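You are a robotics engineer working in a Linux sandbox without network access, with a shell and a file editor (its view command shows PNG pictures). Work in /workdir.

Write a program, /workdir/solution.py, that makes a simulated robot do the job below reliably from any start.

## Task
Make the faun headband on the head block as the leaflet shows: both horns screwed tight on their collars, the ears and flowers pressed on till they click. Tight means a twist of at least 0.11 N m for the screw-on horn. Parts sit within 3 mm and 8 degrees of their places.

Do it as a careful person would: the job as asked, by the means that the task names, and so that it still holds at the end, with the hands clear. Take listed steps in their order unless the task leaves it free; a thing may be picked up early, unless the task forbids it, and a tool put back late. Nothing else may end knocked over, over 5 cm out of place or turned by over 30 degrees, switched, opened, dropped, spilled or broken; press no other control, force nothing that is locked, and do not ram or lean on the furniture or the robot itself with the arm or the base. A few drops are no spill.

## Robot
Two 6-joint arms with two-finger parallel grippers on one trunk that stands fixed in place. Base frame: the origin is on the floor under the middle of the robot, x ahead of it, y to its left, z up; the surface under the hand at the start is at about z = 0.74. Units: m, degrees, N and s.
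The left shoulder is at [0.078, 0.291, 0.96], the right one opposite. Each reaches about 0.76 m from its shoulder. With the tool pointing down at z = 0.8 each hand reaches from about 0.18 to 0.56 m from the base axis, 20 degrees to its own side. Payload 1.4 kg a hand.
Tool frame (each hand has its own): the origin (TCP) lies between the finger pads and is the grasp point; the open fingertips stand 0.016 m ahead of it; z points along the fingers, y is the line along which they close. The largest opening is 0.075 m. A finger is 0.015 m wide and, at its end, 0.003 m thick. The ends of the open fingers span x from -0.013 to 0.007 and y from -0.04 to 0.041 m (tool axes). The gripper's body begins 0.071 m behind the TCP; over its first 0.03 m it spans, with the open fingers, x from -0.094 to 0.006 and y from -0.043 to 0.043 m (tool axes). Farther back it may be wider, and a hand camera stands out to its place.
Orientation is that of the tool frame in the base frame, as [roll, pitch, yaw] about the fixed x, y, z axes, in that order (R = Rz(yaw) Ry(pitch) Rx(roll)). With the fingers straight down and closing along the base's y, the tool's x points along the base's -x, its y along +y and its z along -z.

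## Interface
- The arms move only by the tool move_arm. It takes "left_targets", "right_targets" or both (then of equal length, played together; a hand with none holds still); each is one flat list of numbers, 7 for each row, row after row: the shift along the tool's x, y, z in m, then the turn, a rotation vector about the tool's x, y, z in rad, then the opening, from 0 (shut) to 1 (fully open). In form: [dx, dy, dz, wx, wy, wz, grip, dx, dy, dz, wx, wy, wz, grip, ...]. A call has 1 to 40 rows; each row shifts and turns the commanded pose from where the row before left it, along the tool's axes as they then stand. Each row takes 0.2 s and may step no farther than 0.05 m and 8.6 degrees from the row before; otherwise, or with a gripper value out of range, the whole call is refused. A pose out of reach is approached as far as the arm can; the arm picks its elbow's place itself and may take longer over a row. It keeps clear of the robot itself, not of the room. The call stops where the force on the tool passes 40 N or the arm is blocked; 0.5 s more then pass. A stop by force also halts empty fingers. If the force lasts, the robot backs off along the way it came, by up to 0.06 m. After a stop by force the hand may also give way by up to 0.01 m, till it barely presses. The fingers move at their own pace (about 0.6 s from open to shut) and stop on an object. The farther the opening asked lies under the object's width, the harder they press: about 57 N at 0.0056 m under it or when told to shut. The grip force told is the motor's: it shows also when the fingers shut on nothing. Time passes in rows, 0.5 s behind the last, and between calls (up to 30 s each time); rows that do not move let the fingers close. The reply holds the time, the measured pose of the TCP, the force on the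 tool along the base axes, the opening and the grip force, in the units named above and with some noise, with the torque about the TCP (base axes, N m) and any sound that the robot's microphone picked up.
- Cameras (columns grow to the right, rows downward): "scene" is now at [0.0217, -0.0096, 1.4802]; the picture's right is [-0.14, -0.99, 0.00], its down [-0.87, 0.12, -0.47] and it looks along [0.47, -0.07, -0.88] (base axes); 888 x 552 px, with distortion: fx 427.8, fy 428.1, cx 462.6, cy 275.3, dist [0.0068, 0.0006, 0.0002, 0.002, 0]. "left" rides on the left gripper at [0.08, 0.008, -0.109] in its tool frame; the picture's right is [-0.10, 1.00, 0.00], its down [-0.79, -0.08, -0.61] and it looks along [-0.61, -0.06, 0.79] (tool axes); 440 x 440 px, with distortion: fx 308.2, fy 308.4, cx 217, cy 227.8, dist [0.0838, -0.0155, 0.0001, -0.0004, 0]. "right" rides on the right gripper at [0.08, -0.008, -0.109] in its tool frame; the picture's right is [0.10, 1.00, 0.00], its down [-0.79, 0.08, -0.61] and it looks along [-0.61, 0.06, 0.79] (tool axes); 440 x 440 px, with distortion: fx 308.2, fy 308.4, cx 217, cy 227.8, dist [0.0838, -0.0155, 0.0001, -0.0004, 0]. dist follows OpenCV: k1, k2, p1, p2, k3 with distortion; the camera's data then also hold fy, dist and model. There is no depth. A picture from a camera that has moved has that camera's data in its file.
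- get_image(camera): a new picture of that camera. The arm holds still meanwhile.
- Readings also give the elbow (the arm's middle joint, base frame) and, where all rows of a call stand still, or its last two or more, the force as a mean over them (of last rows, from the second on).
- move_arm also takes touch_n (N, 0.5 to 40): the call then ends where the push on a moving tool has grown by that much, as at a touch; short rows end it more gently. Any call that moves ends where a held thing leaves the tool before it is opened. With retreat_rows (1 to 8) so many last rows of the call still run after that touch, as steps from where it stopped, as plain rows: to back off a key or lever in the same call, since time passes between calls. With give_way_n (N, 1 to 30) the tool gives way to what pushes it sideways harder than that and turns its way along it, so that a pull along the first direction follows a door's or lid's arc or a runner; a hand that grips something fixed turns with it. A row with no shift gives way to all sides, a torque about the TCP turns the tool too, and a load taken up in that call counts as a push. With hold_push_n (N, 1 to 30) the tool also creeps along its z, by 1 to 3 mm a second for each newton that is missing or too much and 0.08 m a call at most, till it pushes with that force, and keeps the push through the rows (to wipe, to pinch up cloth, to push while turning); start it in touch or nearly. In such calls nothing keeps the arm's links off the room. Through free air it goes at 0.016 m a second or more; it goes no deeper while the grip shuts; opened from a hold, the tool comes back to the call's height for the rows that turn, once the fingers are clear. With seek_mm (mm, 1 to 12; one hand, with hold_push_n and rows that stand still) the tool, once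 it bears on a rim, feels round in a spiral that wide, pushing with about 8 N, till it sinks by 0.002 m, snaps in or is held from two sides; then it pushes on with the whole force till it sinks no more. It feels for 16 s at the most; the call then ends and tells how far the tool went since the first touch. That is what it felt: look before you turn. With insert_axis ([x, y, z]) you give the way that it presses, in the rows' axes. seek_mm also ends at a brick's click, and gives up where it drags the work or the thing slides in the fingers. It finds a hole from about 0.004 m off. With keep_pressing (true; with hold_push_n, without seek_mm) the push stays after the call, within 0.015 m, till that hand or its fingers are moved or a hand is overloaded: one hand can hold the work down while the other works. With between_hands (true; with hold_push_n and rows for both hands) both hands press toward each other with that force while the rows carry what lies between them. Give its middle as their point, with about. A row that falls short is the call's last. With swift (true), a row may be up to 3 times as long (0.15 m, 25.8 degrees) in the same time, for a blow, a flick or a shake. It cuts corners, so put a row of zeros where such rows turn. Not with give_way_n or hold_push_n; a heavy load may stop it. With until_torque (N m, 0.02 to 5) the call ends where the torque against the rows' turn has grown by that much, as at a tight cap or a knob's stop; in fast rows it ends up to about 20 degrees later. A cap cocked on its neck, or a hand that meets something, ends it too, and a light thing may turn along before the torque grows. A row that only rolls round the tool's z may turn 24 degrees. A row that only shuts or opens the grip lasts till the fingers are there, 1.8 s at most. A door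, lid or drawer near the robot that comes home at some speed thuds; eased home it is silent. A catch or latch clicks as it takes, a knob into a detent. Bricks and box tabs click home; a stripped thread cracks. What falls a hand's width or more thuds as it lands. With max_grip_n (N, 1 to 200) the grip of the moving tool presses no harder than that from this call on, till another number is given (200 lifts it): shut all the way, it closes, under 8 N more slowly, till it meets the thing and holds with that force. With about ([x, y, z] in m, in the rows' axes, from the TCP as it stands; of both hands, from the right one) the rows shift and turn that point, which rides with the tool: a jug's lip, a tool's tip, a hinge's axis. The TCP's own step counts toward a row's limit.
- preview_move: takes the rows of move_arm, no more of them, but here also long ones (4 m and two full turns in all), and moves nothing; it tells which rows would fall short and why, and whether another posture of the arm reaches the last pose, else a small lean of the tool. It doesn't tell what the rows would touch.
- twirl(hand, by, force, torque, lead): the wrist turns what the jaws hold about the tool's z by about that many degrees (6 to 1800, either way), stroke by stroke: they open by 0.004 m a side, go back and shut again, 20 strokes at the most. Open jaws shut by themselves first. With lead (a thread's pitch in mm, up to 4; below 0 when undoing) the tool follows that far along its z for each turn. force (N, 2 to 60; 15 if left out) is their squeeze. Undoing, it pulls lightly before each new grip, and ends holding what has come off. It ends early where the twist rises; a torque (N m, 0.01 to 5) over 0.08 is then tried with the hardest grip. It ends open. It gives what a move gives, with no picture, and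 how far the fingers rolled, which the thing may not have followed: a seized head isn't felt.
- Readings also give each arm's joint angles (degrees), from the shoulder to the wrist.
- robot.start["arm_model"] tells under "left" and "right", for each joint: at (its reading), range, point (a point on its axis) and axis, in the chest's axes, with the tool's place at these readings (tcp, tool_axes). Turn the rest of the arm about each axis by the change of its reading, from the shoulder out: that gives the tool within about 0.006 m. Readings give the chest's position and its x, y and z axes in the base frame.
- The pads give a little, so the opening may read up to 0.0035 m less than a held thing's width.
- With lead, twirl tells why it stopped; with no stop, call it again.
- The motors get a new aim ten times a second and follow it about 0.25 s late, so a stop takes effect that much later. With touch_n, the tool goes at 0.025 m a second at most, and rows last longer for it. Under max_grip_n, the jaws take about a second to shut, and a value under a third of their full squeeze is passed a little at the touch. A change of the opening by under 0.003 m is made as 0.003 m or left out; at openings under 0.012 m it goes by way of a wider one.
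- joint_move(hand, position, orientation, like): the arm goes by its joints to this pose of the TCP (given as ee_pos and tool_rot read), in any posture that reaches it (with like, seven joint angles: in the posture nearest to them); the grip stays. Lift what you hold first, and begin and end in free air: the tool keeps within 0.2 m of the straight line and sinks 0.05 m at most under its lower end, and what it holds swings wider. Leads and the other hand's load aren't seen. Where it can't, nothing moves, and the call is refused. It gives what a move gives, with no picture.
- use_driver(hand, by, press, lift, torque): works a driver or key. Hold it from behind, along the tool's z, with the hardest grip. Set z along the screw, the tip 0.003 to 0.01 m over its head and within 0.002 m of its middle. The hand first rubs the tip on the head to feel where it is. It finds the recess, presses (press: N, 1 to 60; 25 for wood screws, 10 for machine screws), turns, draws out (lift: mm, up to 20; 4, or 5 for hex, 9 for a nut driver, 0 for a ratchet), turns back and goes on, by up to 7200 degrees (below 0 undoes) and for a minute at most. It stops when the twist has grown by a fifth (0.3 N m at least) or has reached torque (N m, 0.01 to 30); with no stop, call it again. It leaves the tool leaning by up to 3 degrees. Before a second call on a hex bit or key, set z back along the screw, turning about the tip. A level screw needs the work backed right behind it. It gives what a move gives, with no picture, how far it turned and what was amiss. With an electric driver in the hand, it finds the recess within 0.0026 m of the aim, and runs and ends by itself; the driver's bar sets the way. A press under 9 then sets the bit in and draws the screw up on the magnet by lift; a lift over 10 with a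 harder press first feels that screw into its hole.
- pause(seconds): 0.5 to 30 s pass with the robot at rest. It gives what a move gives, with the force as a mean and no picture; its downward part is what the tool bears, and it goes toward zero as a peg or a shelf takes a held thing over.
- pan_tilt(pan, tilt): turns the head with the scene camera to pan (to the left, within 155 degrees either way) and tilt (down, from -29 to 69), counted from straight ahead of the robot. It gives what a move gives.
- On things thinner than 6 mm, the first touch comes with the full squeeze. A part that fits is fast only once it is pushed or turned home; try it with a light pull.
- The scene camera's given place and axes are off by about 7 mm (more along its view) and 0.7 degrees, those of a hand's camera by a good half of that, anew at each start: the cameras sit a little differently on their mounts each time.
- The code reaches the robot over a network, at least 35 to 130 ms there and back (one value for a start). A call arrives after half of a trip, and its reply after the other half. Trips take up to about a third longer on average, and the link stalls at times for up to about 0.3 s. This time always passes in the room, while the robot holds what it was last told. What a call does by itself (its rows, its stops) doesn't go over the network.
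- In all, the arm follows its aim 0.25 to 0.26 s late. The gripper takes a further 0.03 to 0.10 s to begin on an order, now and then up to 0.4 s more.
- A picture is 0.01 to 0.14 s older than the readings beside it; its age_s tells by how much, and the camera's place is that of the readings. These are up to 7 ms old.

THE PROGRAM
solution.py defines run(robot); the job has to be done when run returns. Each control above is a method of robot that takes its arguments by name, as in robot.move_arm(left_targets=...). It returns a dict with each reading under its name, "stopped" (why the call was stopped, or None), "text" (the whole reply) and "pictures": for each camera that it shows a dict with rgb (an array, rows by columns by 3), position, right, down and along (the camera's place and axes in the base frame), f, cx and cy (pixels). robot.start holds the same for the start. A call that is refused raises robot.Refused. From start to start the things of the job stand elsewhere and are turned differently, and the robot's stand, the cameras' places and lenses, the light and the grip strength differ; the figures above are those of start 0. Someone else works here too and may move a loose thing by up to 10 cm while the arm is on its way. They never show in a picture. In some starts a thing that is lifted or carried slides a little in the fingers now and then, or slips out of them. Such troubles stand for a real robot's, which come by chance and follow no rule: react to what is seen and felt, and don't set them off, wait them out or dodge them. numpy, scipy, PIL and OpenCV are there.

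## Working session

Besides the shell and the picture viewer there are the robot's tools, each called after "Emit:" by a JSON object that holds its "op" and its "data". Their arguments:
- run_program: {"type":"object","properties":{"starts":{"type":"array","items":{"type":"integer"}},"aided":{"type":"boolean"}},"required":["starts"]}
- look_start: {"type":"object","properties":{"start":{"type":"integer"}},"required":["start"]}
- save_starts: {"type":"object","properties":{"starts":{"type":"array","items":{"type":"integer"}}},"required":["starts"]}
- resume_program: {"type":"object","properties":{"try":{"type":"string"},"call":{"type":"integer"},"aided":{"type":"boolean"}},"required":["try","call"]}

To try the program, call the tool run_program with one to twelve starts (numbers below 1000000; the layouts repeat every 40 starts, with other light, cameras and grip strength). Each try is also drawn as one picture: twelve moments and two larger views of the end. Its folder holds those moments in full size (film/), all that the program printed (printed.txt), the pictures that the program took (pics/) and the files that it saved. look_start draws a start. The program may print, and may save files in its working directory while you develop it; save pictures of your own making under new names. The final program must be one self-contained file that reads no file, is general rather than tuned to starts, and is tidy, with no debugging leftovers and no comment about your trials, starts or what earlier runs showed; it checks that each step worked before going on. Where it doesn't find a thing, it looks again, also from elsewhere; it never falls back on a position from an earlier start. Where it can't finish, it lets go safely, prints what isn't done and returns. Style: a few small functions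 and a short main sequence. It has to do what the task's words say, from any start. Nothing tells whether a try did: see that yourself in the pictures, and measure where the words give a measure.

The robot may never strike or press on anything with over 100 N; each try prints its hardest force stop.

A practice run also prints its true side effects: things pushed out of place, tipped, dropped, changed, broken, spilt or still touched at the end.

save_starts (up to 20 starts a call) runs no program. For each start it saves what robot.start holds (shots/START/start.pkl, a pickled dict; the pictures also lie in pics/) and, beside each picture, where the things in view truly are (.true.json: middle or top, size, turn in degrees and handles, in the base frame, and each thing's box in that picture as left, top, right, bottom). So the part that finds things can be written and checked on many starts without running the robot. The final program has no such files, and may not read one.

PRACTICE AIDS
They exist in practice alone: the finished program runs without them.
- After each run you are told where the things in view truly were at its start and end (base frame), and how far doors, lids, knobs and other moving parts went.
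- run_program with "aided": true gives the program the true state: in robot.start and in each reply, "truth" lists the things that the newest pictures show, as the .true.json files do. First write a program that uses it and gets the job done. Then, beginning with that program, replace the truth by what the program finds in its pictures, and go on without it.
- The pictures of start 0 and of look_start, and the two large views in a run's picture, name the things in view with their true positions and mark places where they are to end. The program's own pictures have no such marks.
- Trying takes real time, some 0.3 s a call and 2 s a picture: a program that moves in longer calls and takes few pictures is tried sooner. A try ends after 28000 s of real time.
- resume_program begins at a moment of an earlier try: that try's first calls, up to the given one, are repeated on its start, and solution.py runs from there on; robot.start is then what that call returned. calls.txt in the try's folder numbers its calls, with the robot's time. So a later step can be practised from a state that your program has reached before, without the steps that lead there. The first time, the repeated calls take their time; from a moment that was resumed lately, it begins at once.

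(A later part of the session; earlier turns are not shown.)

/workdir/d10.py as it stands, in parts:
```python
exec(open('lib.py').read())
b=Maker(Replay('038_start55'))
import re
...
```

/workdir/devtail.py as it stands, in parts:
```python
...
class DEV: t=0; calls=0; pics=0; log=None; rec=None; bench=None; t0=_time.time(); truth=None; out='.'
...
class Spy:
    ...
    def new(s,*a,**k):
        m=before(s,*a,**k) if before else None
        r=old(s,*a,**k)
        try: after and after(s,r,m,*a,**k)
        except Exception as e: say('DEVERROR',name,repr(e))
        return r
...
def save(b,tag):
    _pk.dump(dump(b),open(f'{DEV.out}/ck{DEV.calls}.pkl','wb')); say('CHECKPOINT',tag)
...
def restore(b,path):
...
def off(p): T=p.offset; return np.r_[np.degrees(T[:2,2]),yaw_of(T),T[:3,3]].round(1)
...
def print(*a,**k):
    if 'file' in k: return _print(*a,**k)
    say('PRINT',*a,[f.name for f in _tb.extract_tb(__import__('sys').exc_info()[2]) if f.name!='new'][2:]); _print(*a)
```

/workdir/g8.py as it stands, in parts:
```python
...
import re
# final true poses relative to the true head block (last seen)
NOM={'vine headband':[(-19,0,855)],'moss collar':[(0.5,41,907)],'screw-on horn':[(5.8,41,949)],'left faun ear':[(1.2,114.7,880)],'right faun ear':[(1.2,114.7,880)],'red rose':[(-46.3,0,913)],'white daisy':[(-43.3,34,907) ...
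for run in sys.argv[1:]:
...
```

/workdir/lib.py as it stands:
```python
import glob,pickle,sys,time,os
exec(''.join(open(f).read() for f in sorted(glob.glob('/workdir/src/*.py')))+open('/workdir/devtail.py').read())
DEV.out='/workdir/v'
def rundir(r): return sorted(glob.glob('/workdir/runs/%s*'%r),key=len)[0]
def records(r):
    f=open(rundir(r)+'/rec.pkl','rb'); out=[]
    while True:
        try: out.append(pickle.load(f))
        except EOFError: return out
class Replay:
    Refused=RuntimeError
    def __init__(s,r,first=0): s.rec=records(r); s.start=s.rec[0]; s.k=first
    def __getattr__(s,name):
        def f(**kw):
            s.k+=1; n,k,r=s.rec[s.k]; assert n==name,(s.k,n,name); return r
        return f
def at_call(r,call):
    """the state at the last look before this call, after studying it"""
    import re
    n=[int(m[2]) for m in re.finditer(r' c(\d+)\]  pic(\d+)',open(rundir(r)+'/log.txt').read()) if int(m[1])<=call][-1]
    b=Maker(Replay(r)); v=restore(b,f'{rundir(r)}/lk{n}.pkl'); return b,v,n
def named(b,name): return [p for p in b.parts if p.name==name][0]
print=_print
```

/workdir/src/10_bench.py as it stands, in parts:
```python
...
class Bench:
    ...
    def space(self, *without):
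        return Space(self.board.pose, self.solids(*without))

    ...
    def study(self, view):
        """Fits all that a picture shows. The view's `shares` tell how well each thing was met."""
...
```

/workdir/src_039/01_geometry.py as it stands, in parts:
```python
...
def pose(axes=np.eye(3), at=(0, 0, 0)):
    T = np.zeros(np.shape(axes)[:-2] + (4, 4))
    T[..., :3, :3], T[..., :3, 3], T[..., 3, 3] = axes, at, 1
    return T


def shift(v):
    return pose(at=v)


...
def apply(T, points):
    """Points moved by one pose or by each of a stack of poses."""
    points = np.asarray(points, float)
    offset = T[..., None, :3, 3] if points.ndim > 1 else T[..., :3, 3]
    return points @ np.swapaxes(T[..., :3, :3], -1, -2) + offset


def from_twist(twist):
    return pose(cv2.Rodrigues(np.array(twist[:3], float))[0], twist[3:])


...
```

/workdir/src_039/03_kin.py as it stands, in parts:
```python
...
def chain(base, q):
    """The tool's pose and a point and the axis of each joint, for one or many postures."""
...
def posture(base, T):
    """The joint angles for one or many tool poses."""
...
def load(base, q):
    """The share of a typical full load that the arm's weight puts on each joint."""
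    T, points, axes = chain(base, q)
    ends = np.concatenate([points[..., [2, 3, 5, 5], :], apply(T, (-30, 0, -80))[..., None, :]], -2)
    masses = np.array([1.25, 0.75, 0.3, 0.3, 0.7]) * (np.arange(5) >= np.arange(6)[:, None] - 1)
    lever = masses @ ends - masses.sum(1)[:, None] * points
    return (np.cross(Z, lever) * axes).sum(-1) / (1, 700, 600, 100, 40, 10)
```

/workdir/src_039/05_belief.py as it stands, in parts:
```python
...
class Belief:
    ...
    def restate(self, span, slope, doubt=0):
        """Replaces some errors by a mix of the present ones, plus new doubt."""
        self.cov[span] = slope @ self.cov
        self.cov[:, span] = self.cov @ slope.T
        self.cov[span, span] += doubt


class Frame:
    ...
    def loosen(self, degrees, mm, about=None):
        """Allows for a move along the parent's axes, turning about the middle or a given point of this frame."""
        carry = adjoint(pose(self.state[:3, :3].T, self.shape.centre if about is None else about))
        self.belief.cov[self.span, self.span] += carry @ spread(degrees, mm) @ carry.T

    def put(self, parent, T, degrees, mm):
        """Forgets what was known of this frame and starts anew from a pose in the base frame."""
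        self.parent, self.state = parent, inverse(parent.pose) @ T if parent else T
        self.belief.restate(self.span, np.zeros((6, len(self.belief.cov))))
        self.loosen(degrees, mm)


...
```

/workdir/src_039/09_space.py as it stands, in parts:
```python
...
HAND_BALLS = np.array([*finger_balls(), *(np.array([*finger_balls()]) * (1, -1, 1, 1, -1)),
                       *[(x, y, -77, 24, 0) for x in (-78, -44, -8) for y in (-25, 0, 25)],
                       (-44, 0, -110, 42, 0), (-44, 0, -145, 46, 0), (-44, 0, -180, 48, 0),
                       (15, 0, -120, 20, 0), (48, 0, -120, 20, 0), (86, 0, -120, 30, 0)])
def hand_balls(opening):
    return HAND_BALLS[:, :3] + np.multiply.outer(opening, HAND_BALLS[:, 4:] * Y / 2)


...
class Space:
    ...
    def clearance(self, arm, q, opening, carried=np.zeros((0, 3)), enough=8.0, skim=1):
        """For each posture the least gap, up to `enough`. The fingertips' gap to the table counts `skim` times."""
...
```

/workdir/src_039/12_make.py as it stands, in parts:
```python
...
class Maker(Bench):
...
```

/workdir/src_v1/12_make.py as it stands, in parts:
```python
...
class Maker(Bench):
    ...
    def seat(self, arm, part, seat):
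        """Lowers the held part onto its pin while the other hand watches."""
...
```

```bash
cd /workdir; for d in runs/03[2489]_*; do for s in left right; do grep -B400 "CHECKPOINT $s ear" $d/log.txt | grep "IS_HOME $s ear\|TOUCH $s ear\|LOWER $s ear" | sed 's/band.*//; s/\[[ 0-9.]* c[0-9]*\]//; s/TOUCH.*/T/' | python3 -c "
import sys,re
o=[]
for l in sys.stdin:
    x=re.findall(r'-?\d+\.\d*',l)
    o.append(l.split()[0][0]+(x[2] if x else ''))
print('$d'[5:].replace('_start',':'),'$s'[0],*o,end=' | ')"; done; echo; done
```

```text
032:24 l L-0.3 I0.4 T I-0.2 | 032:24 r L0.8 I0.8 T I1.5 | 
032:25 l L-0.9 I0.4 T I0.1 | 032:25 r L0.6 I7.1 L1.3 I0.8 T I1.6 | 
032:26 l T L0. I0.7 T I1.2 | 032:26 r L-0.4 I-0.1 T I-0.4 | 
032:27 l L0.5 I1.3 T I0.1 | 032:27 r L0.3 I1.3 T I1.8 | 
032:28 l L-0.4 I0.6 T I-0.4 | 032:28 r L0.3 I-0.3 T I-0.6 | 
032:29 l L-0.7 I1.1 T I0.1 | 032:29 r L0.2 I0.7 T I-2.1 | 
032:30 l L-0.7 I0.6 T I-0.4 | 032:30 r L0.3 I0.7 T I0.8 | 
032:31 l L-0.5 I0.5 T I-0.2 | 032:31 r L1.3 I0.9 T I-0.3 | 
032:32 l L-0.6 I-0.1 T I0. | 032:32 r T L0.5 I1.9 T I3.6 | 
032:33 l T L-0.2 I0.3 T I1. T I1.3 | 032:33 r L0. I0.7 T I2.3 | 
032:34 l L-1.1 I1. T I0.2 | 032:34 r L0.3 I0.4 T I2. | 
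032:35 l L-0.8 I0.9 T I0.1 | 032:35 r L-0.1 I0.1 T I0.6 | 
034:36 l L-1. I2.2 T I-0.1 | 034:36 r L0.7 I0.7 T I0.9 | 
034:37 l L-0.7 I0.4 T I0.6 | 034:37 r T L0.3 I0. T I-0.1 | 
034:38 l L-0.5 I1. T I1.7 | 034:38 r L-0.1 I0. T I-0.3 | 
034:39 l L0.3 I1.2 T I-0.3 | 034:39 r L-0.1 I0. T I0.9 | 
034:40 l L0.7 I0.5 T I0.1 | 034:40 r L-0.7 I-0.8 T T I-1.5 | 
034:41 l L-0.4 I0.6 T I-0.3 | 034:41 r L0.8 I1.4 T I1.7 | 
034:42 l L-0.7 I1.1 T I-0. | 034:42 r L0.4 I0.8 T I1.4 | 
034:43 l L0. I1.4 T I0.1 | 034:43 r L-0.3 I-0.3 T I0.7 | 
034:44 l L-0. I1.7 T I0.1 | 034:44 r L1. I1.6 T I2.2 | 
034:45 l T T T T L-0.6 I0.3 T I0. | 034:45 r L0. I-0.2 T I2.8 | 
034:46 l L-0.4 I0.6 T I0.6 | 034:46 r L1.1 I2.1 T I3.2 | 
034:65 l L-0.2 I0.8 T I-0.8 | 034:65 r L0. I-0.1 T I0.7 | 
038:208 l L0.8 I1.8 T I0.9 | 038:208 r L0.5 I1.2 T I1.8 | 
038:47 l L-1.1 I0.5 T I-0.2 | 038:47 r L0.1 I0.2 T I1.8 | 
038:49 l L0. I1.2 T I-0.4 | 038:49 r L0.8 I0.5 T I1. | 
038:50 l L-0.7 I0.5 T I-1.4 | 038:50 r L0.9 I1.6 T I2.1 | 
038:51 l L-0.3 I1.1 T I1. | 038:51 r L-0.4 I-0.2 T I1. | 
038:52 l L-0.5 I1.3 T I0.2 | 038:52 r L-0.5 I-0.6 T I-0. | 
038:53 l L-1.6 I0.6 T I-0.6 | 038:53 r L-0.3 I-0.6 T I-1.4 | 
038:54 l L-0.1 I0.9 T I1.4 | 038:54 r L-0.5 I-0.1 T I0.8 | 
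038:55 l L-0.3 I0.4 T I-0.9 | 038:55 r L1. I1.5 T I2.4 | 
038:56 l L-0.4 I0.9 T I-0.5 | 038:56 r T L-0.4 I-0.1 T I-0.1 | 
038:57 l L-1. I0.3 T I-0.3 | 038:57 r L0.5 I-0.4 T I0.4 | 
038:58 l L0.7 I1.2 T I1.2 T I-4.6 | 038:58 r L-0.7 I-0.9 T I-1. | 
039:125 l T T T T L-0.6 I1.1 T I-0.2 | 039:125 r L0.1 I0.7 T I6.2 | 
039:136 l L-0. I1.8 T I1.4 T I0.5 L-0.2 I1.8 T I0.4 | 039:136 r T L0.2 I0.5 T I-1. | 
039:248 l L0.3 I1.1 T I-1.1 | 039:248 r L0.7 I1.3 T I1.7 | 
039:59 l T L-1.1 I1.2 T I-0. | 039:59 r L-0. I0.2 T I0. | 
039:60 l L0.2 I2.3 T T I0.9 | 039:60 r L1.7 I1.8 T I-0.8 | 
039:61 l L-1.2 I1.4 T I0.4 | 039:61 r L1.3 I0.2 T I1.5 | 
039:62 l L-0.1 I1.9 T I1.5 | 039:62 r L-1. I-1. T I-1.7 | 
039:63 l L-0.7 I1.2 T I0.3 | 039:63 r L-0. I0.3 T I0.5 | 
039:84 l L-0.1 I0.5 T I-2.4 | 039:84 r L-0. I0.2 T I0.9 | 
039:85 l L-1.3 I1.7 T I0.6 | 039:85 r L0.4 I-0. T I1.2 | 
039:96 l L-1.1 I2.1 T I0.5 | 039:96 r T L0.7 I0.6 T I-1. | 
039:98 l L-0. I1. T I-1.7 | 039:98 r L-0.6 I-0.3 T I-0.6 | 
```

```bash
cd /workdir; cat > tile.py <<'E'
import sys
from PIL import Image
cols=int(sys.argv[1]); ims=[Image.open(n).resize((640,640)) for n in sys.argv[2:]]
o=Image.new('RGB',(640*cols,640*((len(ims)+cols-1)//cols)))
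for k,i in enumerate(ims): o.paste(i,(640*(k%cols),640*(k//cols)))
o.save('/tmp/a.png')
E
python tile.py 3 runs/039_start125/o{239,240,242}.jpg; for r in 039_start125:right 039_start98:left 039_start84:left 039_start248:left 039_start248:right 038_start58:left 032_start32:right 034_start46:right; do d=${r%:*}; s=${r#*:}; echo "== $r"; grep -B400 "CHECKPOINT $s ear" runs/$d/log.txt | tac | sed "/TOUCH $s ear/q" | tac | grep "TOUCH\|pushed\|pic\|settle" | sed 's/fix.*\(.ear:[0-9.]*\) *\(Rear:[0-9.]*\)*.*/\1 \2/' | cut -c14-120; done
```

```text
== 039_start125:right
 TOUCH right ear right 0 [ 0.48  0.84  0.26  0.13  0.22 -0.97]
  pic239 right Rear:0.37 
  pic240 right Rear:0.31 
   settle right True 2 [0.47 0.01 0.37] [ 0.4  0.1 -0.2]
   pushed [-0.01  0.17 -2.99] [ 0.81 -0.6   0.53] [ 0.1 -0.  -0. ] 
   pushed [ -0.03   0.81 -13.98] [-0.83  0.57 -0.92] [ 0.1 -0.1  0. ] heard: snap
  pic241 left fix [-0.1  0.1 -0.1  0.4  0.7  0.2] board:0.99 sunflower:0.85
  pic242 right Rear:0.75 
== 039_start98:left
 TOUCH left ear left 0 [-0.68  0.7  -0.22  0.25 -0.07 -0.97]
  pic187 left Lear:0.68 
  pic188 left Lear:0.63 
   settle left True 0 [ 0.28 -0.27 -0.06] [ 0.3  0.1 -0.4]
   pushed [-0.02 -0.17 -3.  ] [-1.29 -0.47  0.56] [-0.2 -0.3  0.1] 
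   pushed [ -0.07  -0.8  -13.98] [ 0.13 -0.43 -1.59] [-0.4 -0.5 -0. ] heard: snap
  pic189 left Lear:0.71 
  pic190 right fix [-0.  0.  0.  0.  0.  0.] 
== 039_start84:left
 TOUCH left ear left 0 [-0.68  0.7  -0.22  0.25 -0.07 -0.97]
  pic206 left Lear:0.67 
  pic207 left Lear:0.69 
   settle left True 1 [0.35 0.4  0.25] [-0.   0.6  0.2]
   pushed [-0.02 -0.17 -3.  ] [-1.42 -1.29 -0.54] [-0.1 -0.1  0. ] 
   pushed [ -0.08  -0.78 -13.98] [ 1.22 -1.98  0.02] [-0.4 -0.5 -0.1] 
   pushed [-0.02 -0.17 -3.  ] [-0.27  0.   -0.1 ] [-0.2 -0.4 -0.2] 
   pushed [ -0.09  -0.95 -16.97] [ 0.73  0.03 -0.91] [-0.4 -0.7 -0.1] heard: snap
  pic208 left Lear:0.81 
  pic209 right fix [-0.  0. -0.  0.  0.  0.] 
== 039_start248:left
 TOUCH left ear left 0 [-0.48  0.84 -0.26  0.13 -0.22 -0.97]
  pic209 left Lear:0.84 
  pic210 left Lear:0.84 
   settle left True 0 [ 0.09  0.14 -0.51] [-0.1 -0.2 -0.2]
   pushed [-0.01 -0.18 -2.99] [-0.37 -1.83 -0.02] [-0.4 -0.1  0.2] 
   pushed [ -0.06  -0.84 -13.97] [ 1.2  -0.69 -0.37] [-0.7 -0.6  0. ] 
   pushed [-0.01 -0.18 -2.99] [-1.09  0.96  0.37] [-0.3 -0.6 -0. ] 
   pushed [ -0.07  -1.02 -16.97] [ 0.15 -1.85 -0.39] [-1.  -0.9 -0.2] 
   pushed [-0.01 -0.18 -2.99] [-0.62  1.62  0.14] [-0.4 -0.6  0. ] 
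   pushed [ -0.09  -1.32 -21.96] [-0.94 -0.2  -1.23] [-0.6 -0.5 -0.1] heard: snap
  pic211 left Lear:0.75 
  pic212 right fix [-0.4 -0.1 -0.1 -0.2  1.8 -0.5] board:0.97 red rose:0.96
== 039_start248:right
 TOUCH right ear right 0 [ 0.68  0.7   0.22  0.25  0.07 -0.97]
  pic239 right Rear:0.84 
  pic240 right Rear:0.78 
   settle right True 2 [ 0.58 -0.94  0.06] [-0.3 -0.  -0. ]
   pushed [-0.01  0.18 -2.99] [-0.25  0.48  0.22] [-0.  -0.1  0.1] 
   pushed [ -0.04   0.86 -13.97] [ 0.02  0.   -1.23] [ 0.1 -0.1 -0. ] heard: snap
  pic241 left fix [-0.  0. -0. -0.  0. -0.] 
  pic242 right Rear:0.85 
== 038_start58:left
 TOUCH left ear left 0 [ 0.68 -0.68  0.26  0.18 -0.18 -0.97]
  pic278 left Lear:0.64 
  pic279 left Lear:0.71 
   settle left True 1 [-0.89 -0.66 -0.11] [-0.2 -0.8 -0.2]
   pushed [-0.02 -0.17 -2.99] [-1.52  0.25  0.14] [-0.2 -0.4  0.1] 
   pushed [ -0.09  -0.81 -13.98] [ 1.89 -0.43 -0.36] [-0.2 -0.7  0.1] 
   pushed [-0.02 -0.17 -2.99] [ 0.62 -0.38  0.15] [-0.5 -0.9  0.1] 
   pushed [ -0.11  -0.98 -16.97] [ 2.59 -1.56 -0.43] [-0.7 -1.6 -0.1] 
   pushed [-0.02 -0.17 -2.99] [-0.29  1.44 -2.92] [-0.4 -0.3  0.2] 
   pushed [ -0.14  -1.27 -21.96] [ 2.23 -7.97 -8.74] [-1.5 -0.7 -0.6] heard: snap
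  pic280 left Lear:0.65 
  pic281 right fix [ 0. -0. -0.  0.  0. -0.] 
== 032_start32:right
 TOUCH right ear right 0 [ 0.68  0.68  0.26  0.18  0.18 -0.97]
  pic205 right Rear:0.65 
  pic206 right Rear:0.34 
   settle right True 2 [ 0.11 -0.81 -0.52] [ 0.   0.2 -0.3]
   pushed [-0.01  0.18 -2.99] [0.01 0.36 0.33] [ 0.1 -0.1  0. ] 
   pushed [ -0.03   0.86 -13.97] [-0.11  0.46 -1.19] [ 0.1 -0.1  0.1] heard: snap
  pic207 left fix [ 0. -0.  0.  0.  0. -0.] 
  pic208 right Rear:0.59 
== 034_start46:right
 TOUCH right ear right 0 [ 0.68  0.68  0.26  0.18  0.18 -0.97]
  pic235 right Rear:0.71 
  pic236 right Rear:0.60 
   settle right True 1 [ 0.06 -0.13 -0.62] [-0.  -0.   0.4]
   pushed [-0.    0.18 -2.99] [-0.18  0.51  0.3 ] [-0.  -0.   0.1] 
   pushed [ -0.02   0.86 -13.97] [-0.18 -0.46 -0.63] [ 0.1  0.  -0.1] heard: snap
  pic237 left fix [-0. -0. -0. -0. -0.  0.] 
  pic238 right Rear:0.66 
```

View /tmp/a.png

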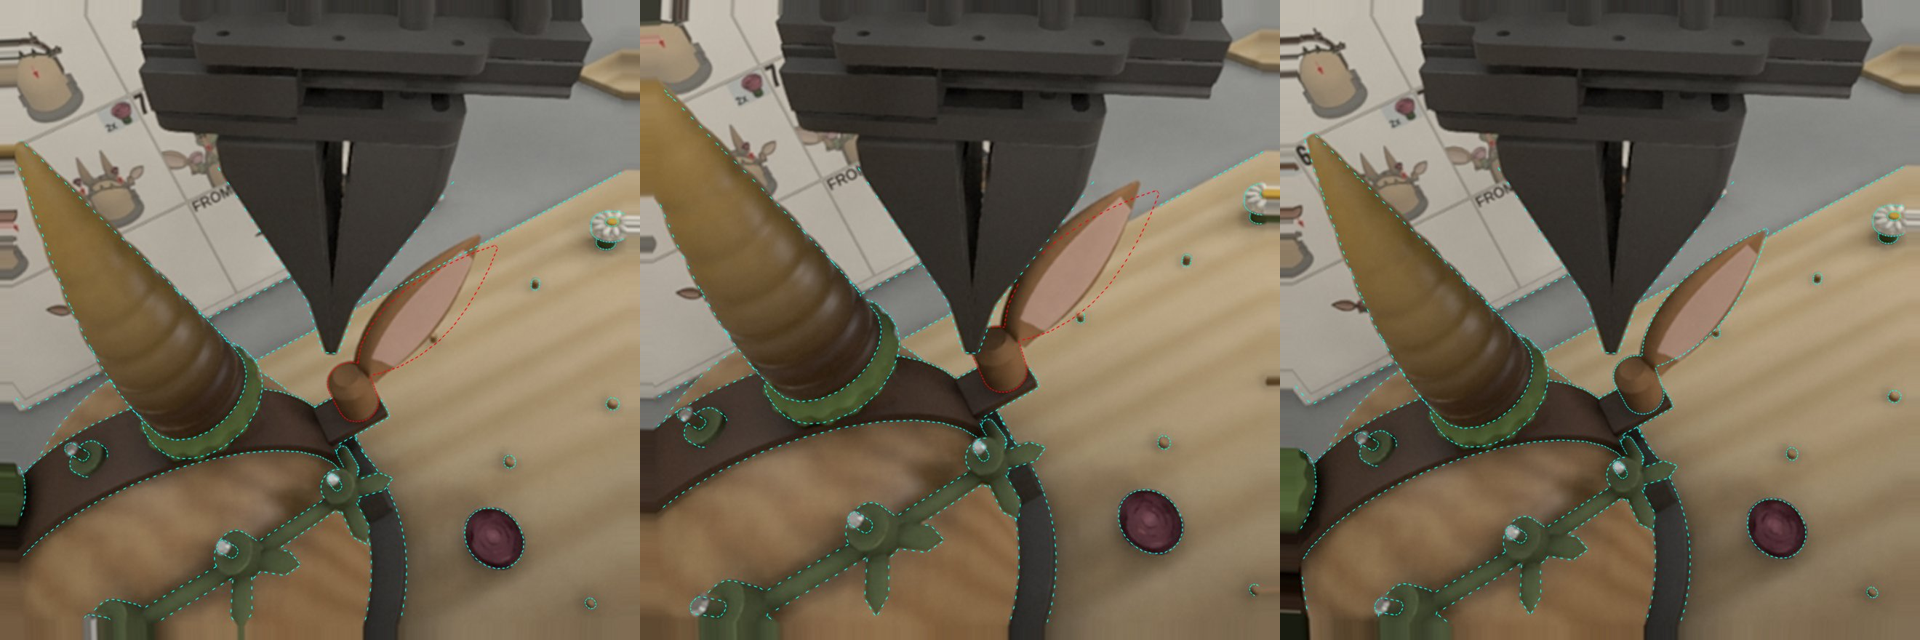

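```bash
cd /workdir; cat src/05_belief.py | sed -n 1,89p; cat > d14.py <<'E'
exec(open('lib.py').read())
R='039_start125'
b,v,n=at_call(R,930); b.study(v); arm=b.arms[1]; ear=named(b,'right ear'); rec=records(R)
tree=cKDTree(apply(ear.pose,ear.shape.skin)); print(arm.opening,np.degrees(arm.q))
aim=arm.aim; d=arm.q-posture(arm.base,aim)
for c in (931,932,933):
    n,k,r=rec[c]; print(c,n,list(k),r['t'])
    for row in np.reshape(k.get('right_targets',[]),(-1,7)):
        aim=aim@from_twist([*row[3:6],*row[:3]*1000]); T=chain(arm.base,posture(arm.base,aim)+d)[0]
        g=tree.query(apply(T,hand_balls(row[6]*75)))[0]-HAND_BALLS[:,3]
        print('%.0f(%d)'%(g.min(),HAND_BALLS[g.argmin(),2]),end=' ')
    print()
arm=b.arms[0]; aim=arm.aim; d=arm.q-posture(arm.base,aim)
for c in (931,932,933):
    n,k,r=rec[c]
    for row in np.reshape(k.get('left_targets',[]),(-1,7)):
        aim=aim@from_twist([*row[3:6],*row[:3]*1000]); q=posture(arm.base,aim)+d
        print('%.0f'%(b.space(arm).clearance(arm,q[None],75,enough=50)[0]),end=' ')
E
python d14.py
```

```text
# ---------------------------------------------------------------- what is known, and how well

class Belief:
    """One covariance over the errors of all frames."""

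    def __init__(self):
        self.cov, self.frames = np.zeros((0, 0)), []

    def add(self, frame, doubt):
        self.frames.append(frame)
        self.cov = block_diag(self.cov, doubt)
        return slice(len(self.cov) - len(doubt), len(self.cov))

    def states(self):
        return [frame.state for frame in self.frames]

    def correct(self, states, step):
        for frame, state in zip(self.frames, states):
            frame.correct(state, step[frame.span])

    def gain(self, slope, weight):
        shared = self.cov @ slope.T
        return shared @ np.linalg.inv(np.eye(len(slope)) + weight @ slope @ shared)

    def narrow(self, slope, weight):
        self.cov = self.cov - self.gain(slope, weight) @ weight @ (slope @ self.cov)
        self.cov = (self.cov + self.cov.T) / 2

    def measure(self, slope, miss, sigma):
        """Takes in one number that is known by other means than a picture."""
        weight = np.eye(1) / sigma ** 2
        self.correct(self.states(), self.gain(slope[None], weight) @ weight @ [miss])
        self.narrow(slope[None], weight)

    def restate(self, span, slope, doubt=0):
        """Replaces some errors by a mix of the present ones, plus new doubt."""
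        self.cov[span] = slope @ self.cov
        self.cov[:, span] = self.cov @ slope.T
        self.cov[span, span] += doubt


class Frame:
    """An uncertain pose that rides on a parent frame."""

    def __init__(self, belief, parent, state, doubt, shape=None):
        self.belief, self.parent, self.state, self.shape = belief, parent, state, shape
        self.span = belief.add(self, doubt)

    @property
    def pose(self):
        return self.parent.pose @ self.state if self.parent else self.state

    @property
    def centre(self):
        return apply(self.pose, self.shape.centre)

    def correct(self, state, step):
        self.state = state @ from_twist(step)

    def slope(self):
        """The twist of this frame for each error in the belief."""
        own = np.eye(6, len(self.belief.cov), self.span.start)
        return own + adjoint(inverse(self.state)) @ self.parent.slope() if self.parent else own

    def slope_from(self, other):
        return self.slope() - adjoint(inverse(self.pose) @ other.pose) @ other.slope()

    def ride_on(self, parent):
        self.belief.restate(self.span, self.slope_from(parent))
        self.parent, self.state = parent, inverse(parent.pose) @ self.pose

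    def loosen(self, degrees, mm, about=None):
        """Allows for a move along the parent's axes, turning about the middle or a given point of this frame."""
        carry = adjoint(pose(self.state[:3, :3].T, self.shape.centre if about is None else about))
        self.belief.cov[self.span, self.span] += carry @ spread(degrees, mm) @ carry.T

    def put(self, parent, T, degrees, mm):
        """Forgets what was known of this frame and starts anew from a pose in the base frame."""
        self.parent, self.state = parent, inverse(parent.pose) @ T if parent else T
        self.belief.restate(self.span, np.zeros((6, len(self.belief.cov))))
        self.loosen(degrees, mm)


class Camera(Frame):
    def __init__(self, belief, parent, state, doubt, name):
        super().__init__(belief, parent, state, doubt)
        self.name, self.tint = name, np.zeros(3, np.float32)
46.800000000000004 [ 20.6   34.11 102.3   35.18 -61.78  18.76]
931 move_arm ['left_targets'] 2222.3

932 move_arm ['right_targets'] 2228.5
12(11) 28(11) 58(11) 91(11) 124(11) 156(11) 188(11) 196(11) 180(11) 171(11) 169(11) 172(11) 182(11) 197(11) 185(7) 172(-49) 137(11) 106(11) 75(11) 45(11) 15(7) -2(-2) -3(-2) -3(-2) 1(3) 
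933 move_arm ['right_targets', 'max_grip_n'] 2230.5
13(11) 
38 50 50 42 43 50 50 50 50 50 50 50 50 50 50 50 50 50 50 50 50 50 50 
```

```bash
cd /workdir; cat > d15.py <<'E'
exec(open('lib.py').read())
import re
b=Maker(Replay('038_start55')); rows=[]
def ty(name):
    t={x['name']:x for x in DEV.truth or []}
    return t[name]['yaw']-t['vine headband']['yaw'] if name in t and 'vine headband' in t else np.nan
for d in sorted(glob.glob('runs/03[2489]_*')):
    L=open(d+'/log.txt').read()
    for m in re.finditer(r'TOUCH (left|right) ear (\w+) 0 \[(.*?)\](.*?)IS_HOME \1 ear',L,re.S):
        if 'PRINT' in m[4] or 'GRABBED' in m[4]: continue
        pics=re.findall(r' pic(\d+) '+m[2],m[4]); pushes=[np.array(x.split(),float) for x in re.findall(r'pushed \[.*?\] \[(.*?)\]',m[4])]
        if not pushes: continue
        sg=-1 if m[1]=='left' else 1
        v=restore(b,f'{d}/lk{pics[1]}.pkl'); t0=ty(m[1]+' faun ear'); b.study(v); ear=named(b,m[1]+' ear'); o=off(ear)
        aside=apply(b.band.pose@ear.seat,22*Z)-apply(ear.pose,22*Z)
        v=restore(b,f'{d}/lk{pics[2]}.pkl'); t1=ty(m[1]+' faun ear'); b.study(v); o1=off(ear)
        v=restore(b,f'{d}/lk{pics[2]}.pkl'); ear.put(b.band,b.band.pose@ear.seat@shift(0.5*Z),(1,1,6),0.5); ear.belief.restate(ear.span,np.zeros((6,len(b.belief.cov)))); ear.loosen((1,1,6),0.5,np.zeros(3)); b.study(v); o2=off(ear)
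        rows.append([sg,sg*t0,sg*t1,sg*o[2],sg*o1[2],sg*o2[2],aside[0],pushes[0][0],sum(p[0] for p in pushes[::2]),sum(p[0] for p in pushes[1::2]),len(pushes),'snap' in m[4],sg*aside[1]])
rows=np.array(rows,float); np.save('/tmp/pk.npy',rows); rows=rows[~np.isnan(rows).any(1)]
for sg in (-1,1):
    r=rows[rows[:,0]==sg]; print(len(r),'mean',r.mean(0),'\n sd',r.std(0)); print(' final true',np.unique(r[r[:,11]>0,2],return_counts=True))
    print(' corr with dyaw',np.corrcoef(np.c_[r[:,2]-r[:,1],r[:,6:11]].T)[0]); print(' meas err',(r[:,3]-r[:,1]).std(),(r[:,4]-r[:,2]).std(),(r[:,5]-r[:,2]).std())
print(rows[rows[:,2]>=3])
E
export OMP_NUM_THREADS=1; time python d15.py
```

```text
51 mean [-1.   -0.1   0.39 -1.12 -0.01 -0.65  0.09 -1.29 -1.73  0.14  3.06  0.92  1.99] 
 sd [0.   0.3  1.28 0.4  1.04 1.38 0.2  0.68 1.29 8.47 1.95 0.27 0.19]
 final true (array([-2., -1., -0.,  1.,  3.,  4.,  5.]), array([ 2,  5, 23, 13,  1,  2,  1]))
 corr with dyaw [ 1.   -0.01  0.08  0.08  0.09  0.22]
 meas err 0.48772711564052545 0.6813944135298559 0.7846469880202843
47 mean [ 1.    1.64  1.6   0.43  0.8   0.95  0.15 -0.11 -0.11 -0.23  2.    1.    0.02] 
 sd [0.   1.69 1.62 1.07 1.5  1.6  0.3  0.53 0.53 0.59 0.   0.   0.23]
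 final true (array([-1.,  0.,  1.,  2.,  3.,  4.,  8.]), array([ 2, 11, 12,  9,  9,  3,  1]))
 corr with dyaw [ 1.   -0.2  -0.24 -0.24  0.16   nan]
 meas err 1.1525003817452915 0.4948261054187553 0.4067559834333727
[[ 1.    3.    3.    1.3   1.5   1.8   0.28 -0.26 -0.26 -0.03  2.    1.   -0.07]
 [ 1.    4.    4.    3.    3.6   3.1   0.17  0.01  0.01 -0.11  2.    1.   -0.4 ]
 [ 1.    3.    3.    1.8   2.2   2.4  -0.06 -0.27 -0.27 -0.36  2.    1.   -0.25]
 [ 1.    3.    3.    1.1   2.    2.2   0.26 -0.03 -0.03  0.14  2.    1.   -0.29]
 [ 1.    3.    3.    1.2   1.7   2.1  -0.11 -0.56 -0.56  0.29  2.    1.    0.23]
 [ 1.    3.    3.    2.    1.9   2.3   0.49 -0.23 -0.23 -0.63  2.    1.    0.09]
 [ 1.    4.    4.   -0.2   2.8   3.4   0.25  0.03  0.03 -1.13  2.    1.   -0.02]
 [ 1.    4.    3.    2.7   3.2   3.4   0.05 -0.18 -0.18 -0.18  2.    1.    0.49]
 [ 1.    3.    3.    1.6   1.8   2.1  -0.05 -1.98 -1.98  0.68  2.    1.    0.21]
 [-1.   -0.    3.   -0.8   1.3   1.4   0.13 -0.46 -0.17 -2.42  4.    1.    2.25]
 [ 1.    3.    3.    1.7   2.    2.1  -0.08  0.09  0.09 -0.46  2.    1.    0.  ]
 [ 1.    4.    4.    2.2   2.3   2.5   0.11  0.01  0.01  0.25  2.    1.    0.06]
 [-1.   -0.    5.   -0.3   4.7   4.9   0.02 -1.52 -1.19  6.71  6.    1.    1.98]
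 [ 1.    8.    8.    0.6   6.2   7.4  -0.1   0.81  0.81 -0.83  2.    1.   -0.  ]
 [ 1.    3.    3.    1.4   1.7   1.9   0.1  -0.25 -0.25  0.02  2.    1.    0.18]
 [-1.   -0.    4.   -0.6   2.4   2.5   0.03 -1.42 -1.69  1.95  4.    1.    1.96]
 [-1.   -0.    4.   -1.1   1.7   2.    0.19 -1.29 -1.29  0.13  2.    1.    1.99]]
numpy/lib/_function_base_impl.py:3065: RuntimeWarning: invalid value encountered in divide
  c /= stddev[:, None]
numpy/lib/_function_base_impl.py:3066: RuntimeWarning: invalid value encountered in divide
  c /= stddev[None, :]

real	3m21.869s
user	3m19.511s
sys	0m2.560s
```

```bash
cd /workdir; sed -n '/CHECKPOINT right pink/,/CHECKPOINT right daisy/p' runs/039_start96/log.txt | grep -v "   force" | cut -c1-250 | sed 's/Lcollar:[0-9.]*//; s/Rcollar:[0-9.]*//; s/[LR]horn:[0-9.]*//g; s/[LR]ear:[0-9.]*//g; s/[LR]pink rose:[0-9.]*//g; s/  */ /g' | head -120 | cut -c1-170
```

```text
[2177.9 c888] CHECKPOINT right pink rose cpu 496 min 70
[2188.8 c891] pic248 left fix [ 0.1 -0. 0. -0.2 -0.4 0. ] board:0.80 Ldaisy:0.35
[2203.3 c895] pic249 right fix [ 0.1 0.3 0.3 2.9 -2. 1.1] board:0.92 Ldaisy:0.09
[2203.3 c895] adopt [] missing ['left daisy'] top 0.01
[2203.3 c895] PRINT left daisy: it is not where it was ['pick_up', 'inspect']
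[2212.4 c897] pic250 scene fix [-0. -0. -0. 0.1 -0.2 0.2] head:0.98 board:0.96 headband:0.81 Rdaisy:0.99 sunflower:0.66 red rose:0.85
[2212.4 c897] adopt [] missing ['left daisy'] top 0
[2212.4 c897] adopt [('right daisy', 692.0, -407.0, 748.0, 138)] missing [] top 0.28
[2220.9 c899] pic251 right fix [ 0. 0. -0. 0. 0. -0.] Rdaisy:0.23
[2225.7 c901] pic252 right fix [ 0.1 -0.3 0. -2. -0.4 -1. ] board:0.69 Rdaisy:0.04
[2225.7 c901] adopt [] missing ['right daisy'] top 0.1
[2225.7 c901] PRINT right daisy: it is not where it was ['pick_up', 'inspect']
[2230.6 c903] pic253 scene fix [-0. -0. 0. 0. -0. 0.1] head:0.97 board:0.96 headband:0.81 Ldaisy:0.98 sunflower:0.68 red rose:0.86
[2230.6 c903] adopt [] missing ['right daisy'] top 0
[2230.6 c903] adopt [('left daisy', 312.0, 477.0, 756.0, 63)] missing [] top 0.21
[2236.2 c905] pic254 left fix [-0. -0. -0. 0.1 0. -0.2] board:0.98 Ldaisy:0.37
[2241.1 c907] pic255 left fix [ 0. 0. -0. 0.2 0.1 0.1] head:0.90 board:0.70 Ldaisy:0.23
[2241.1 c907] adopt [] missing ['left daisy'] top 0.11
[2241.1 c907] PRINT left daisy: it is not where it was ['pick_up', 'inspect']
[2248.4 c909] pic256 scene fix [-0. -0. 0. 0. -0. 0.] head:0.97 board:0.97 headband:0.82 Rdaisy:0.99 sunflower:0.67 red rose:0.86
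[2248.4 c909] adopt [] missing ['left daisy'] top 0
[2248.4 c909] adopt [] missing ['left daisy'] top 0.18
[2256.8 c911] pic257 right fix [-0.1 0. -0.2 1.6 0.2 -0.3] head:0.94 board:1.00 headband:0.97
[2256.8 c911] adopt [] missing ['left daisy'] top 0
[2256.8 c911] adopt [('left daisy', 623.0, 220.0, 750.0, 149)] missing [] top 0.37
[2269.4 c914] pic258 left fix [ 0.1 -0.1 -0.1 -1.5 -0.8 -0.4] board:0.83 Ldaisy:0.54 sunflower:0.35
[2274.9 c916] pic259 left fix [ 0. -0. -0.1 -0.2 -0.1 -0.2] board:0.96 Ldaisy:0.42 sunflower:0.16
[2274.9 c916] adopt [('left daisy', 624.0, 222.0, 748.0, 178)] missing [] top 0.45
[2274.9 c916] PLAN left daisy left w13.0 [-0.5 0. 0.87] air | right w27.0 [ 0. 0.97 -0.26] seat -30
[2301.7 c919] pic260 left fix [ 0. -0. 0. -0.3 -0.4 -0.2] board:0.94 Ldaisy:0.73 sunflower:0.27
[2301.7 c919] settle left True 0 [ 3.27 2.1 -1.93] [0.2 1.5 0.2]
[2304.9 c922] pic261 left fix [-0. -0. -0.1 -0.3 0.3 -0. ] board:0.95 Ldaisy:0.76 sunflower:0.15
[2312.0 c927] settle left False 5 [ 1.5 -0. 0.24] [ 0.4 1.5 -0.5]
[2312.9 c928] fingers left (0, 30) -> 23.2 27.2
[2316.3 c930] PRINT left daisy: the fingers missed it ['pick_up', 'grab', 'pinch']
[2327.7 c934] pic262 left fix [-0.1 0.1 -0. 0.5 0.4 0.4] board:0.92 Ldaisy:0.17 sunflower:0.56
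[2334.0 c936] pic263 left fix [ 0. 0.1 -0.2 0.9 0. 0.2] head:1.00 board:0.92 Ldaisy:0.29 sunflower:0.24
[2334.0 c936] adopt [('left daisy', 615.0, 224.0, 747.0, 177)] missing [] top 0.38
[2334.0 c936] PLAN left daisy left w13.0 [-0.35 -0.61 0.71] air | right w27.0 [-0.61 0.61 -0.5 ] seat -105
[2359.6 c939] pic264 left fix [-0.1 0. 0. -0. 0.7 -0.7] head:0.98 board:0.82 Ldaisy:0.20 sunflower:0.16
[2359.6 c939] PRINT left daisy: it is not where it was ['pick_up', 'grab', 'pinch', 'approach']
[2371.2 c943] pic265 left fix [ 0.2 -0.2 -0.3 -2.8 -0.9 -0.4] board:0.81 Ldaisy:0.03 sunflower:0.35
[2376.6 c945] pic266 left fix [-0. -0.1 -0.1 0.1 0.8 -0.3] board:0.89 Ldaisy:0.17 sunflower:0.19
[2376.6 c945] adopt [] missing ['left daisy'] top 0.02
[2376.6 c945] PRINT left daisy: it is not where it was ['pick_up', 'inspect']
[2383.2 c947] pic267 scene fix [-0. -0. 0. 0. -0. 0.] head:0.98 board:0.97 headband:0.81 Rdaisy:0.99 sunflower:0.65 red rose:0.86
[2383.2 c947] adopt [] missing ['left daisy'] top 0
[2383.2 c947] adopt [] missing ['left daisy'] top 0.19
[2390.7 c949] pic268 left fix [-0.2 0.2 0.1 1.4 0.6 0.5] head:0.99 board:1.00 headband:0.84 
[2390.7 c949] adopt [] missing ['left daisy'] top 0
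[2390.7 c949] adopt [] missing ['left daisy'] top 0.18
[2396.9 c951] pic269 left fix [-0.1 0.1 0. 0.6 0.4 -0.2] head:1.00 board:0.95
[2396.9 c951] adopt [] missing ['left daisy'] top 0
[2396.9 c951] adopt [] missing ['left daisy'] top 0.12
[2404.5 c953] pic270 left fix [ 0. -0.1 -0. -1.1 -0.1 -0.7] head:0.99 board:0.93 headband:0.90 sunflower:0.41
[2404.5 c953] adopt [] missing ['left daisy'] top 0
[2404.5 c953] adopt [('left daisy', 669.0, 251.0, 750.0, 147)] missing [] top 0.44
[2412.0 c955] pic271 left fix [-0. 0. -0. 0.1 0.3 0.1] Ldaisy:0.61
[2416.8 c957] pic272 left fix [ 0. 0. 0. 0.1 -0.1 0.1] board:0.89 Ldaisy:0.47 sunflower:0.26
[2416.8 c957] adopt [('left daisy', 673.0, 248.0, 747.0, 178)] missing [] top 0.43
[2416.8 c957] TOUCH left daisy left 13.0 [ 0.39 0.9 0.19 -0.53 0.05 0.84]
[2452.0 c960] pic273 left fix [ 0. 0.1 0.1 0.8 -0.6 0.1] Ldaisy:0.80
[2453.7 c961] settle left True 1 [-1.83 1.02 -3.11] [-0.7 2.5 -0.5]
[2456.4 c964] pic274 left fix [-0.2 -0.1 -0.2 -1.9 2.7 0.1] Ldaisy:0.64
[2460.8 c967] settle left True 3 [-0.07 0.11 -0.26] [ 0.4 -0.6 0. ]
[2462.3 c968] fingers left (0, 30) -> 0.0 25.6
[2465.2 c970] PRINT left daisy: the fingers missed it ['pick_up', 'grab', 'pinch']
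[2477.1 c974] pic275 left fix [-0.2 0.2 -0.2 1.6 2.8 -0.5] board:1.00 Ldaisy:0.67 sunflower:0.17
[2480.3 c976] pic276 left fix [-0.1 0.2 -0.2 2.7 0.6 -1.3] board:0.93 Ldaisy:0.60 sunflower:0.00
[2480.3 c976] adopt [('left daisy', 664.0, 245.0, 747.0, 177)] missing [] top 0.47
[2480.3 c976] PLAN left daisy left w13.0 [-0.35 -0.61 0.71] air | right w27.0 [-0.61 0.61 -0.5 ] seat -105
[2506.8 c979] pic277 left fix [-0.1 0. -0.1 0.8 0.5 -0.2] board:0.86 Ldaisy:0.73
[2506.8 c979] settle left True 0 [-0.87 -2.02 -0.52] [1.4 1.6 0.3]
[2509.8 c982] pic278 left fix [-0.2 0.1 -0.2 2.8 1.9 -0.4] Ldaisy:0.71
[2517.0 c987] settle left False 5 [-2.79 -0.02 -3.88] [-0.3 1.6 -0.8]
[2518.4 c988] fingers left (0, 30) -> 11.2 27.3
[2520.6 c990] pic279 left fix [ 0. 0. -0. 0.3 -0.1 0.2] Ldaisy:0.71
[2520.6 c990] GRABBED left daisy left [-1.8 0.3 0.4 0.7 1.2 2.4]
[2520.6 c990] PLAN left daisy left w13.0 [-0.36 -0.63 0.69] air | right w27.0 [-0.61 0.61 -0.5 ] seat -105
[2555.2 c993] pic280 left fix [-0.1 0. -0. 0.3 0.5 -0. ] Ldaisy:0.48
[2560.4 c995] pic281 right fix [-0.1 -0. -0.1 -0.2 1. 0.1] head:0.94 board:0.97 headband:0.91 Ldaisy:0.77
[2560.4 c995] PLAN left daisy right w27.0 [-0.61 0.61 -0.5 ] seat -105
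[2571.2 c998] pic282 right fix [-0. 0.1 0. 0.3 0.1 -0.3] head:0.95 board:0.98 headband:0.93 Ldaisy:0.69
[2571.2 c998] settle right True 0 [0.88 1.07 0.25] [ 0.9 -2. 1.2]
[2575.0 c1001] pic283 right fix [-0. -0. 0. 0.1 0.1 -0.2] head:0.96 board:0.99 headband:0.94 Ldaisy:0.70
[2577.2 c1002] settle right True 1 [-0.56 -0.51 -0.17] [-0.4 0.5 1.3]
[2578.4 c1003] fingers right (0, 30) -> 26.4 29.3
[2590.7 c1009] pic284 right fix [-0. 0. -0. 0.3 0.1 0. ] head:0.97 board:0.99 headband:0.93 Ldaisy:0.81
[2590.7 c1009] GRABBED left daisy right [-0.1 -2.9 -2.3 1. -0.4 -0.1]
[2590.7 c1009] PLAN left daisy right w27.0 [-0.66 0.59 -0.47] seat -90
[2602.7 c1011] pic285 right fix [ 0. 0.1 -0.2 1. -0.1 0.2] head:0.96 board:0.96 headband:0.69 Ldaisy:0.61
[2609.7 c1014] pic286 left fix [-0. 0. 0.1 0.2 -0.1 -0. ] head:0.96 board:0.96 headband:0.92 Ldaisy:0.71
[2613.4 c1017] pic287 left fix [-0. 0. -0. 0. -0.1 -0.1] head:0.96 board:0.93 headband:0.91 Ldaisy:0.73
[2613.4 c1018] pic288 right fix [ 0. 0.1 -0. 0.5 -0.5 0. ] head:1.00 board:0.96 headband:0.67 Ldaisy:0.61
[2613.4 c1018] off [ -0.6 -0.5 -89.6 1. -0.5 11. ]
[2616.8 c1019] settle right True 1 [ 0.21 -0.01 -0.33] [-1. -0.1 0.1]
[2616.8 c1020] pic289 left fix [-0. 0. -0. 0. -0. -0.1] head:0.98 board:0.94 headband:0.93 Ldaisy:0.69
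[2616.8 c1021] pic290 right fix [ 0. 0. -0. 0.2 -0.2 0.1] head:1.00 board:0.95 headband:0.70 Ldaisy:0.64
[2616.8 c1021] off [ 0.1 -1.2 -89.9 -0.1 -0.1 10.5]
[2616.8 c1021] settle right True 0 [ 0.15 0.1 -0.29] [-1.2 -0. -0.1]
[2632.3 c1024] pushed [ 0.87 -0.03 -2.87] [-1.48 -0.78 -8.74] [-0.3 0.2 0.2] 
[2632.3 c1025] pic291 left fix [-0. 0. 0. -0. -0. -0.] head:0.97 board:0.95 headband:0.87 Ldaisy:0.80
[2632.3 c1026] pic292 right fix [-0.1 0.1 -0. 0.5 0.9 -0. ] head:0.79 board:0.87 headband:0.68 Ldaisy:0.58
[2632.3 c1026] off [ 1.7 -1.4 -89.3 0.1 0.3 2.6]
[2640.2 c1028] pushed [ 0.93 -0.03 -2.85] [ 1.1 -0. 0.14] [ 0.3 -0.3 -0.1] 
[2642.5 c1029] TEXT move_arm None ['heard: snap']
[2644.3 c1030] pushed [ 4.35 -0.15 -13.31] [-0.02 1.31 -0.67] [ 0.1 -0.5 0.3] heard: snap
[2644.3 c1030] PRESS left daisy None [ 0.9 -1.8 -89. 1.2 1.7 2.1] band [-1.3 -0.2 0.2 0.1 -1. -0.1] head [-0.8 -0.5 0.2]
[2644.3 c1030] LOWER left daisy None [ 0.9 -1.8 -89. 1.2 1.7 2.1] band [-1.3 -0.2 0.2 0.1 -1. -0.1] head [-0.8 -0.5 0.2]
[2647.2 c1033] pic293 left fix [-0. 0. -0. -0. -0. -0.] head:0.96 board:0.96 headband:0.91 Ldaisy:0.78
[2647.2 c1034] pic294 right fix [ 0. -0. 0. -0. -0.4 -0.1] head:1.00 board:0.96 headband:0.72 Ldaisy:0.68
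[2647.2 c1034] IS_HOME left daisy True [ 0.9 0.6 -87.6 -0.3 0.4 1.3] band [ 0.1 -0.1 0.3 -0.1 -1. -0.3] head [-0.8 -0.6 0.3]
[2647.2 c1034] CHECKPOINT left daisy cpu 667 min 81
[2659.9 c1038] pic295 right fix [-0. 0.1 0.1 0.6 -0.2 0.5] board:0.93 Rdaisy:0.78 red rose:0.72
[2665.4 c1040] pic296 right fix [ 0. 0. 0. 0. -0. 0.] board:0.90 Rdaisy:0.86 red rose:0.93
[2665.4 c1040] adopt [('right daisy', 379.0, -257.0, 758.0, 4)] missing [] top 0.64
[2665.4 c1040] PLAN right daisy left w27.0 [ 0.35 -0.61 -0.71] seat 45
[2685.4 c1045] pic297 left fix [ 0.3 -0. 0. 0.1 -2.1 0. ] board:0.87 Rdaisy:0.77 red rose:0.90
[2687.1 c1046] settle left True 1 [ 0.14 -0.25 0.24] [ 0.5 -0.3 0.2]
[2689.8 c1049] pic298 left fix [ 0. -0. -0. -0.2 -0.1 -0.2] board:0.81 Rdaisy:0.61 red rose:0.88
```

```bash
cd /workdir; python tile.py 3 runs/039_start96/o{261,263,264,273,274,278}.jpg; python - <<'E'
import pickle
for n in range(258,280):
    t=pickle.load(open(f'runs/039_start96/lk{n}.pkl','rb'))[-1]
    print(n,[(x['centre'],x['tilt']) for x in t or [] if 'daisy' in x['name'] and x['centre'][0]>.5],[(x['centre'],x['yaw']) for x in t or [] if 'leaflet' in x['name']],end='; ')
E
```

```text
258 [([0.616, 0.231, 0.752], 180)] [([0.721, -0.002, 0.873], -89.0)]; 259 [([0.616, 0.231, 0.752], 180)] [([0.721, -0.002, 0.873], -89.0)]; 260 [([0.616, 0.231, 0.752], 180)] [([0.721, -0.002, 0.873], -89.0)]; 261 [([0.616, 0.231, 0.752], 180)] [([0.721, -0.002, 0.873], -89.0)]; 262 [([0.606, 0.232, 0.752], 180)] [([0.721, -0.002, 0.873], -89.0)]; 263 [([0.606, 0.232, 0.752], 180)] [([0.721, -0.002, 0.873], -89.0)]; 264 [([0.663, 0.26, 0.752], 180)] [([0.721, -0.002, 0.873], -89.0)]; 265 [([0.663, 0.26, 0.752], 180)] [([0.721, -0.002, 0.873], -89.0)]; 266 [([0.663, 0.26, 0.752], 180)] [([0.721, -0.002, 0.873],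 -89.0)]; 267 [([0.663, 0.26, 0.752], 180)] []; 268 [([0.663, 0.26, 0.752], 180)] [([0.721, -0.002, 0.873], -89.0)]; 269 [([0.663, 0.26, 0.752], 180)] []; 270 [([0.663, 0.26, 0.752], 180)] [([0.721, -0.002, 0.873], -89.0)]; 271 [([0.663, 0.26, 0.752], 180)] [([0.721, -0.002, 0.873], -89.0)]; 272 [([0.663, 0.26, 0.752], 180)] [([0.721, -0.002, 0.873], -89.0)]; 273 [([0.663, 0.26, 0.752], 180)] [([0.721, -0.002, 0.873], -89.0)]; 274 [([0.663, 0.26, 0.752], 180)] [([0.721, -0.002, 0.873], -89.0)]; 275 [([0.654, 0.251, 0.752], 180)] [([0.721, -0.002, 0.873], -89.0)]; 276 [([0.654, 0.251, 0.752], 180)] [([0.721, -0.002, 0.873], -89.0)]; 277 [([0.654, 0.251, 0.752], 180)] [([0.721, -0.002, 0.873], -89.0)]; 278 [([0.657, 0.25, 0.752], 180)] [([0.721, -0.002, 0.873], -89.0)]; 279 [([0.661, 0.248, 0.775], 179)] [([0.721, -0.002, 0.873], -89.0)]; 
```

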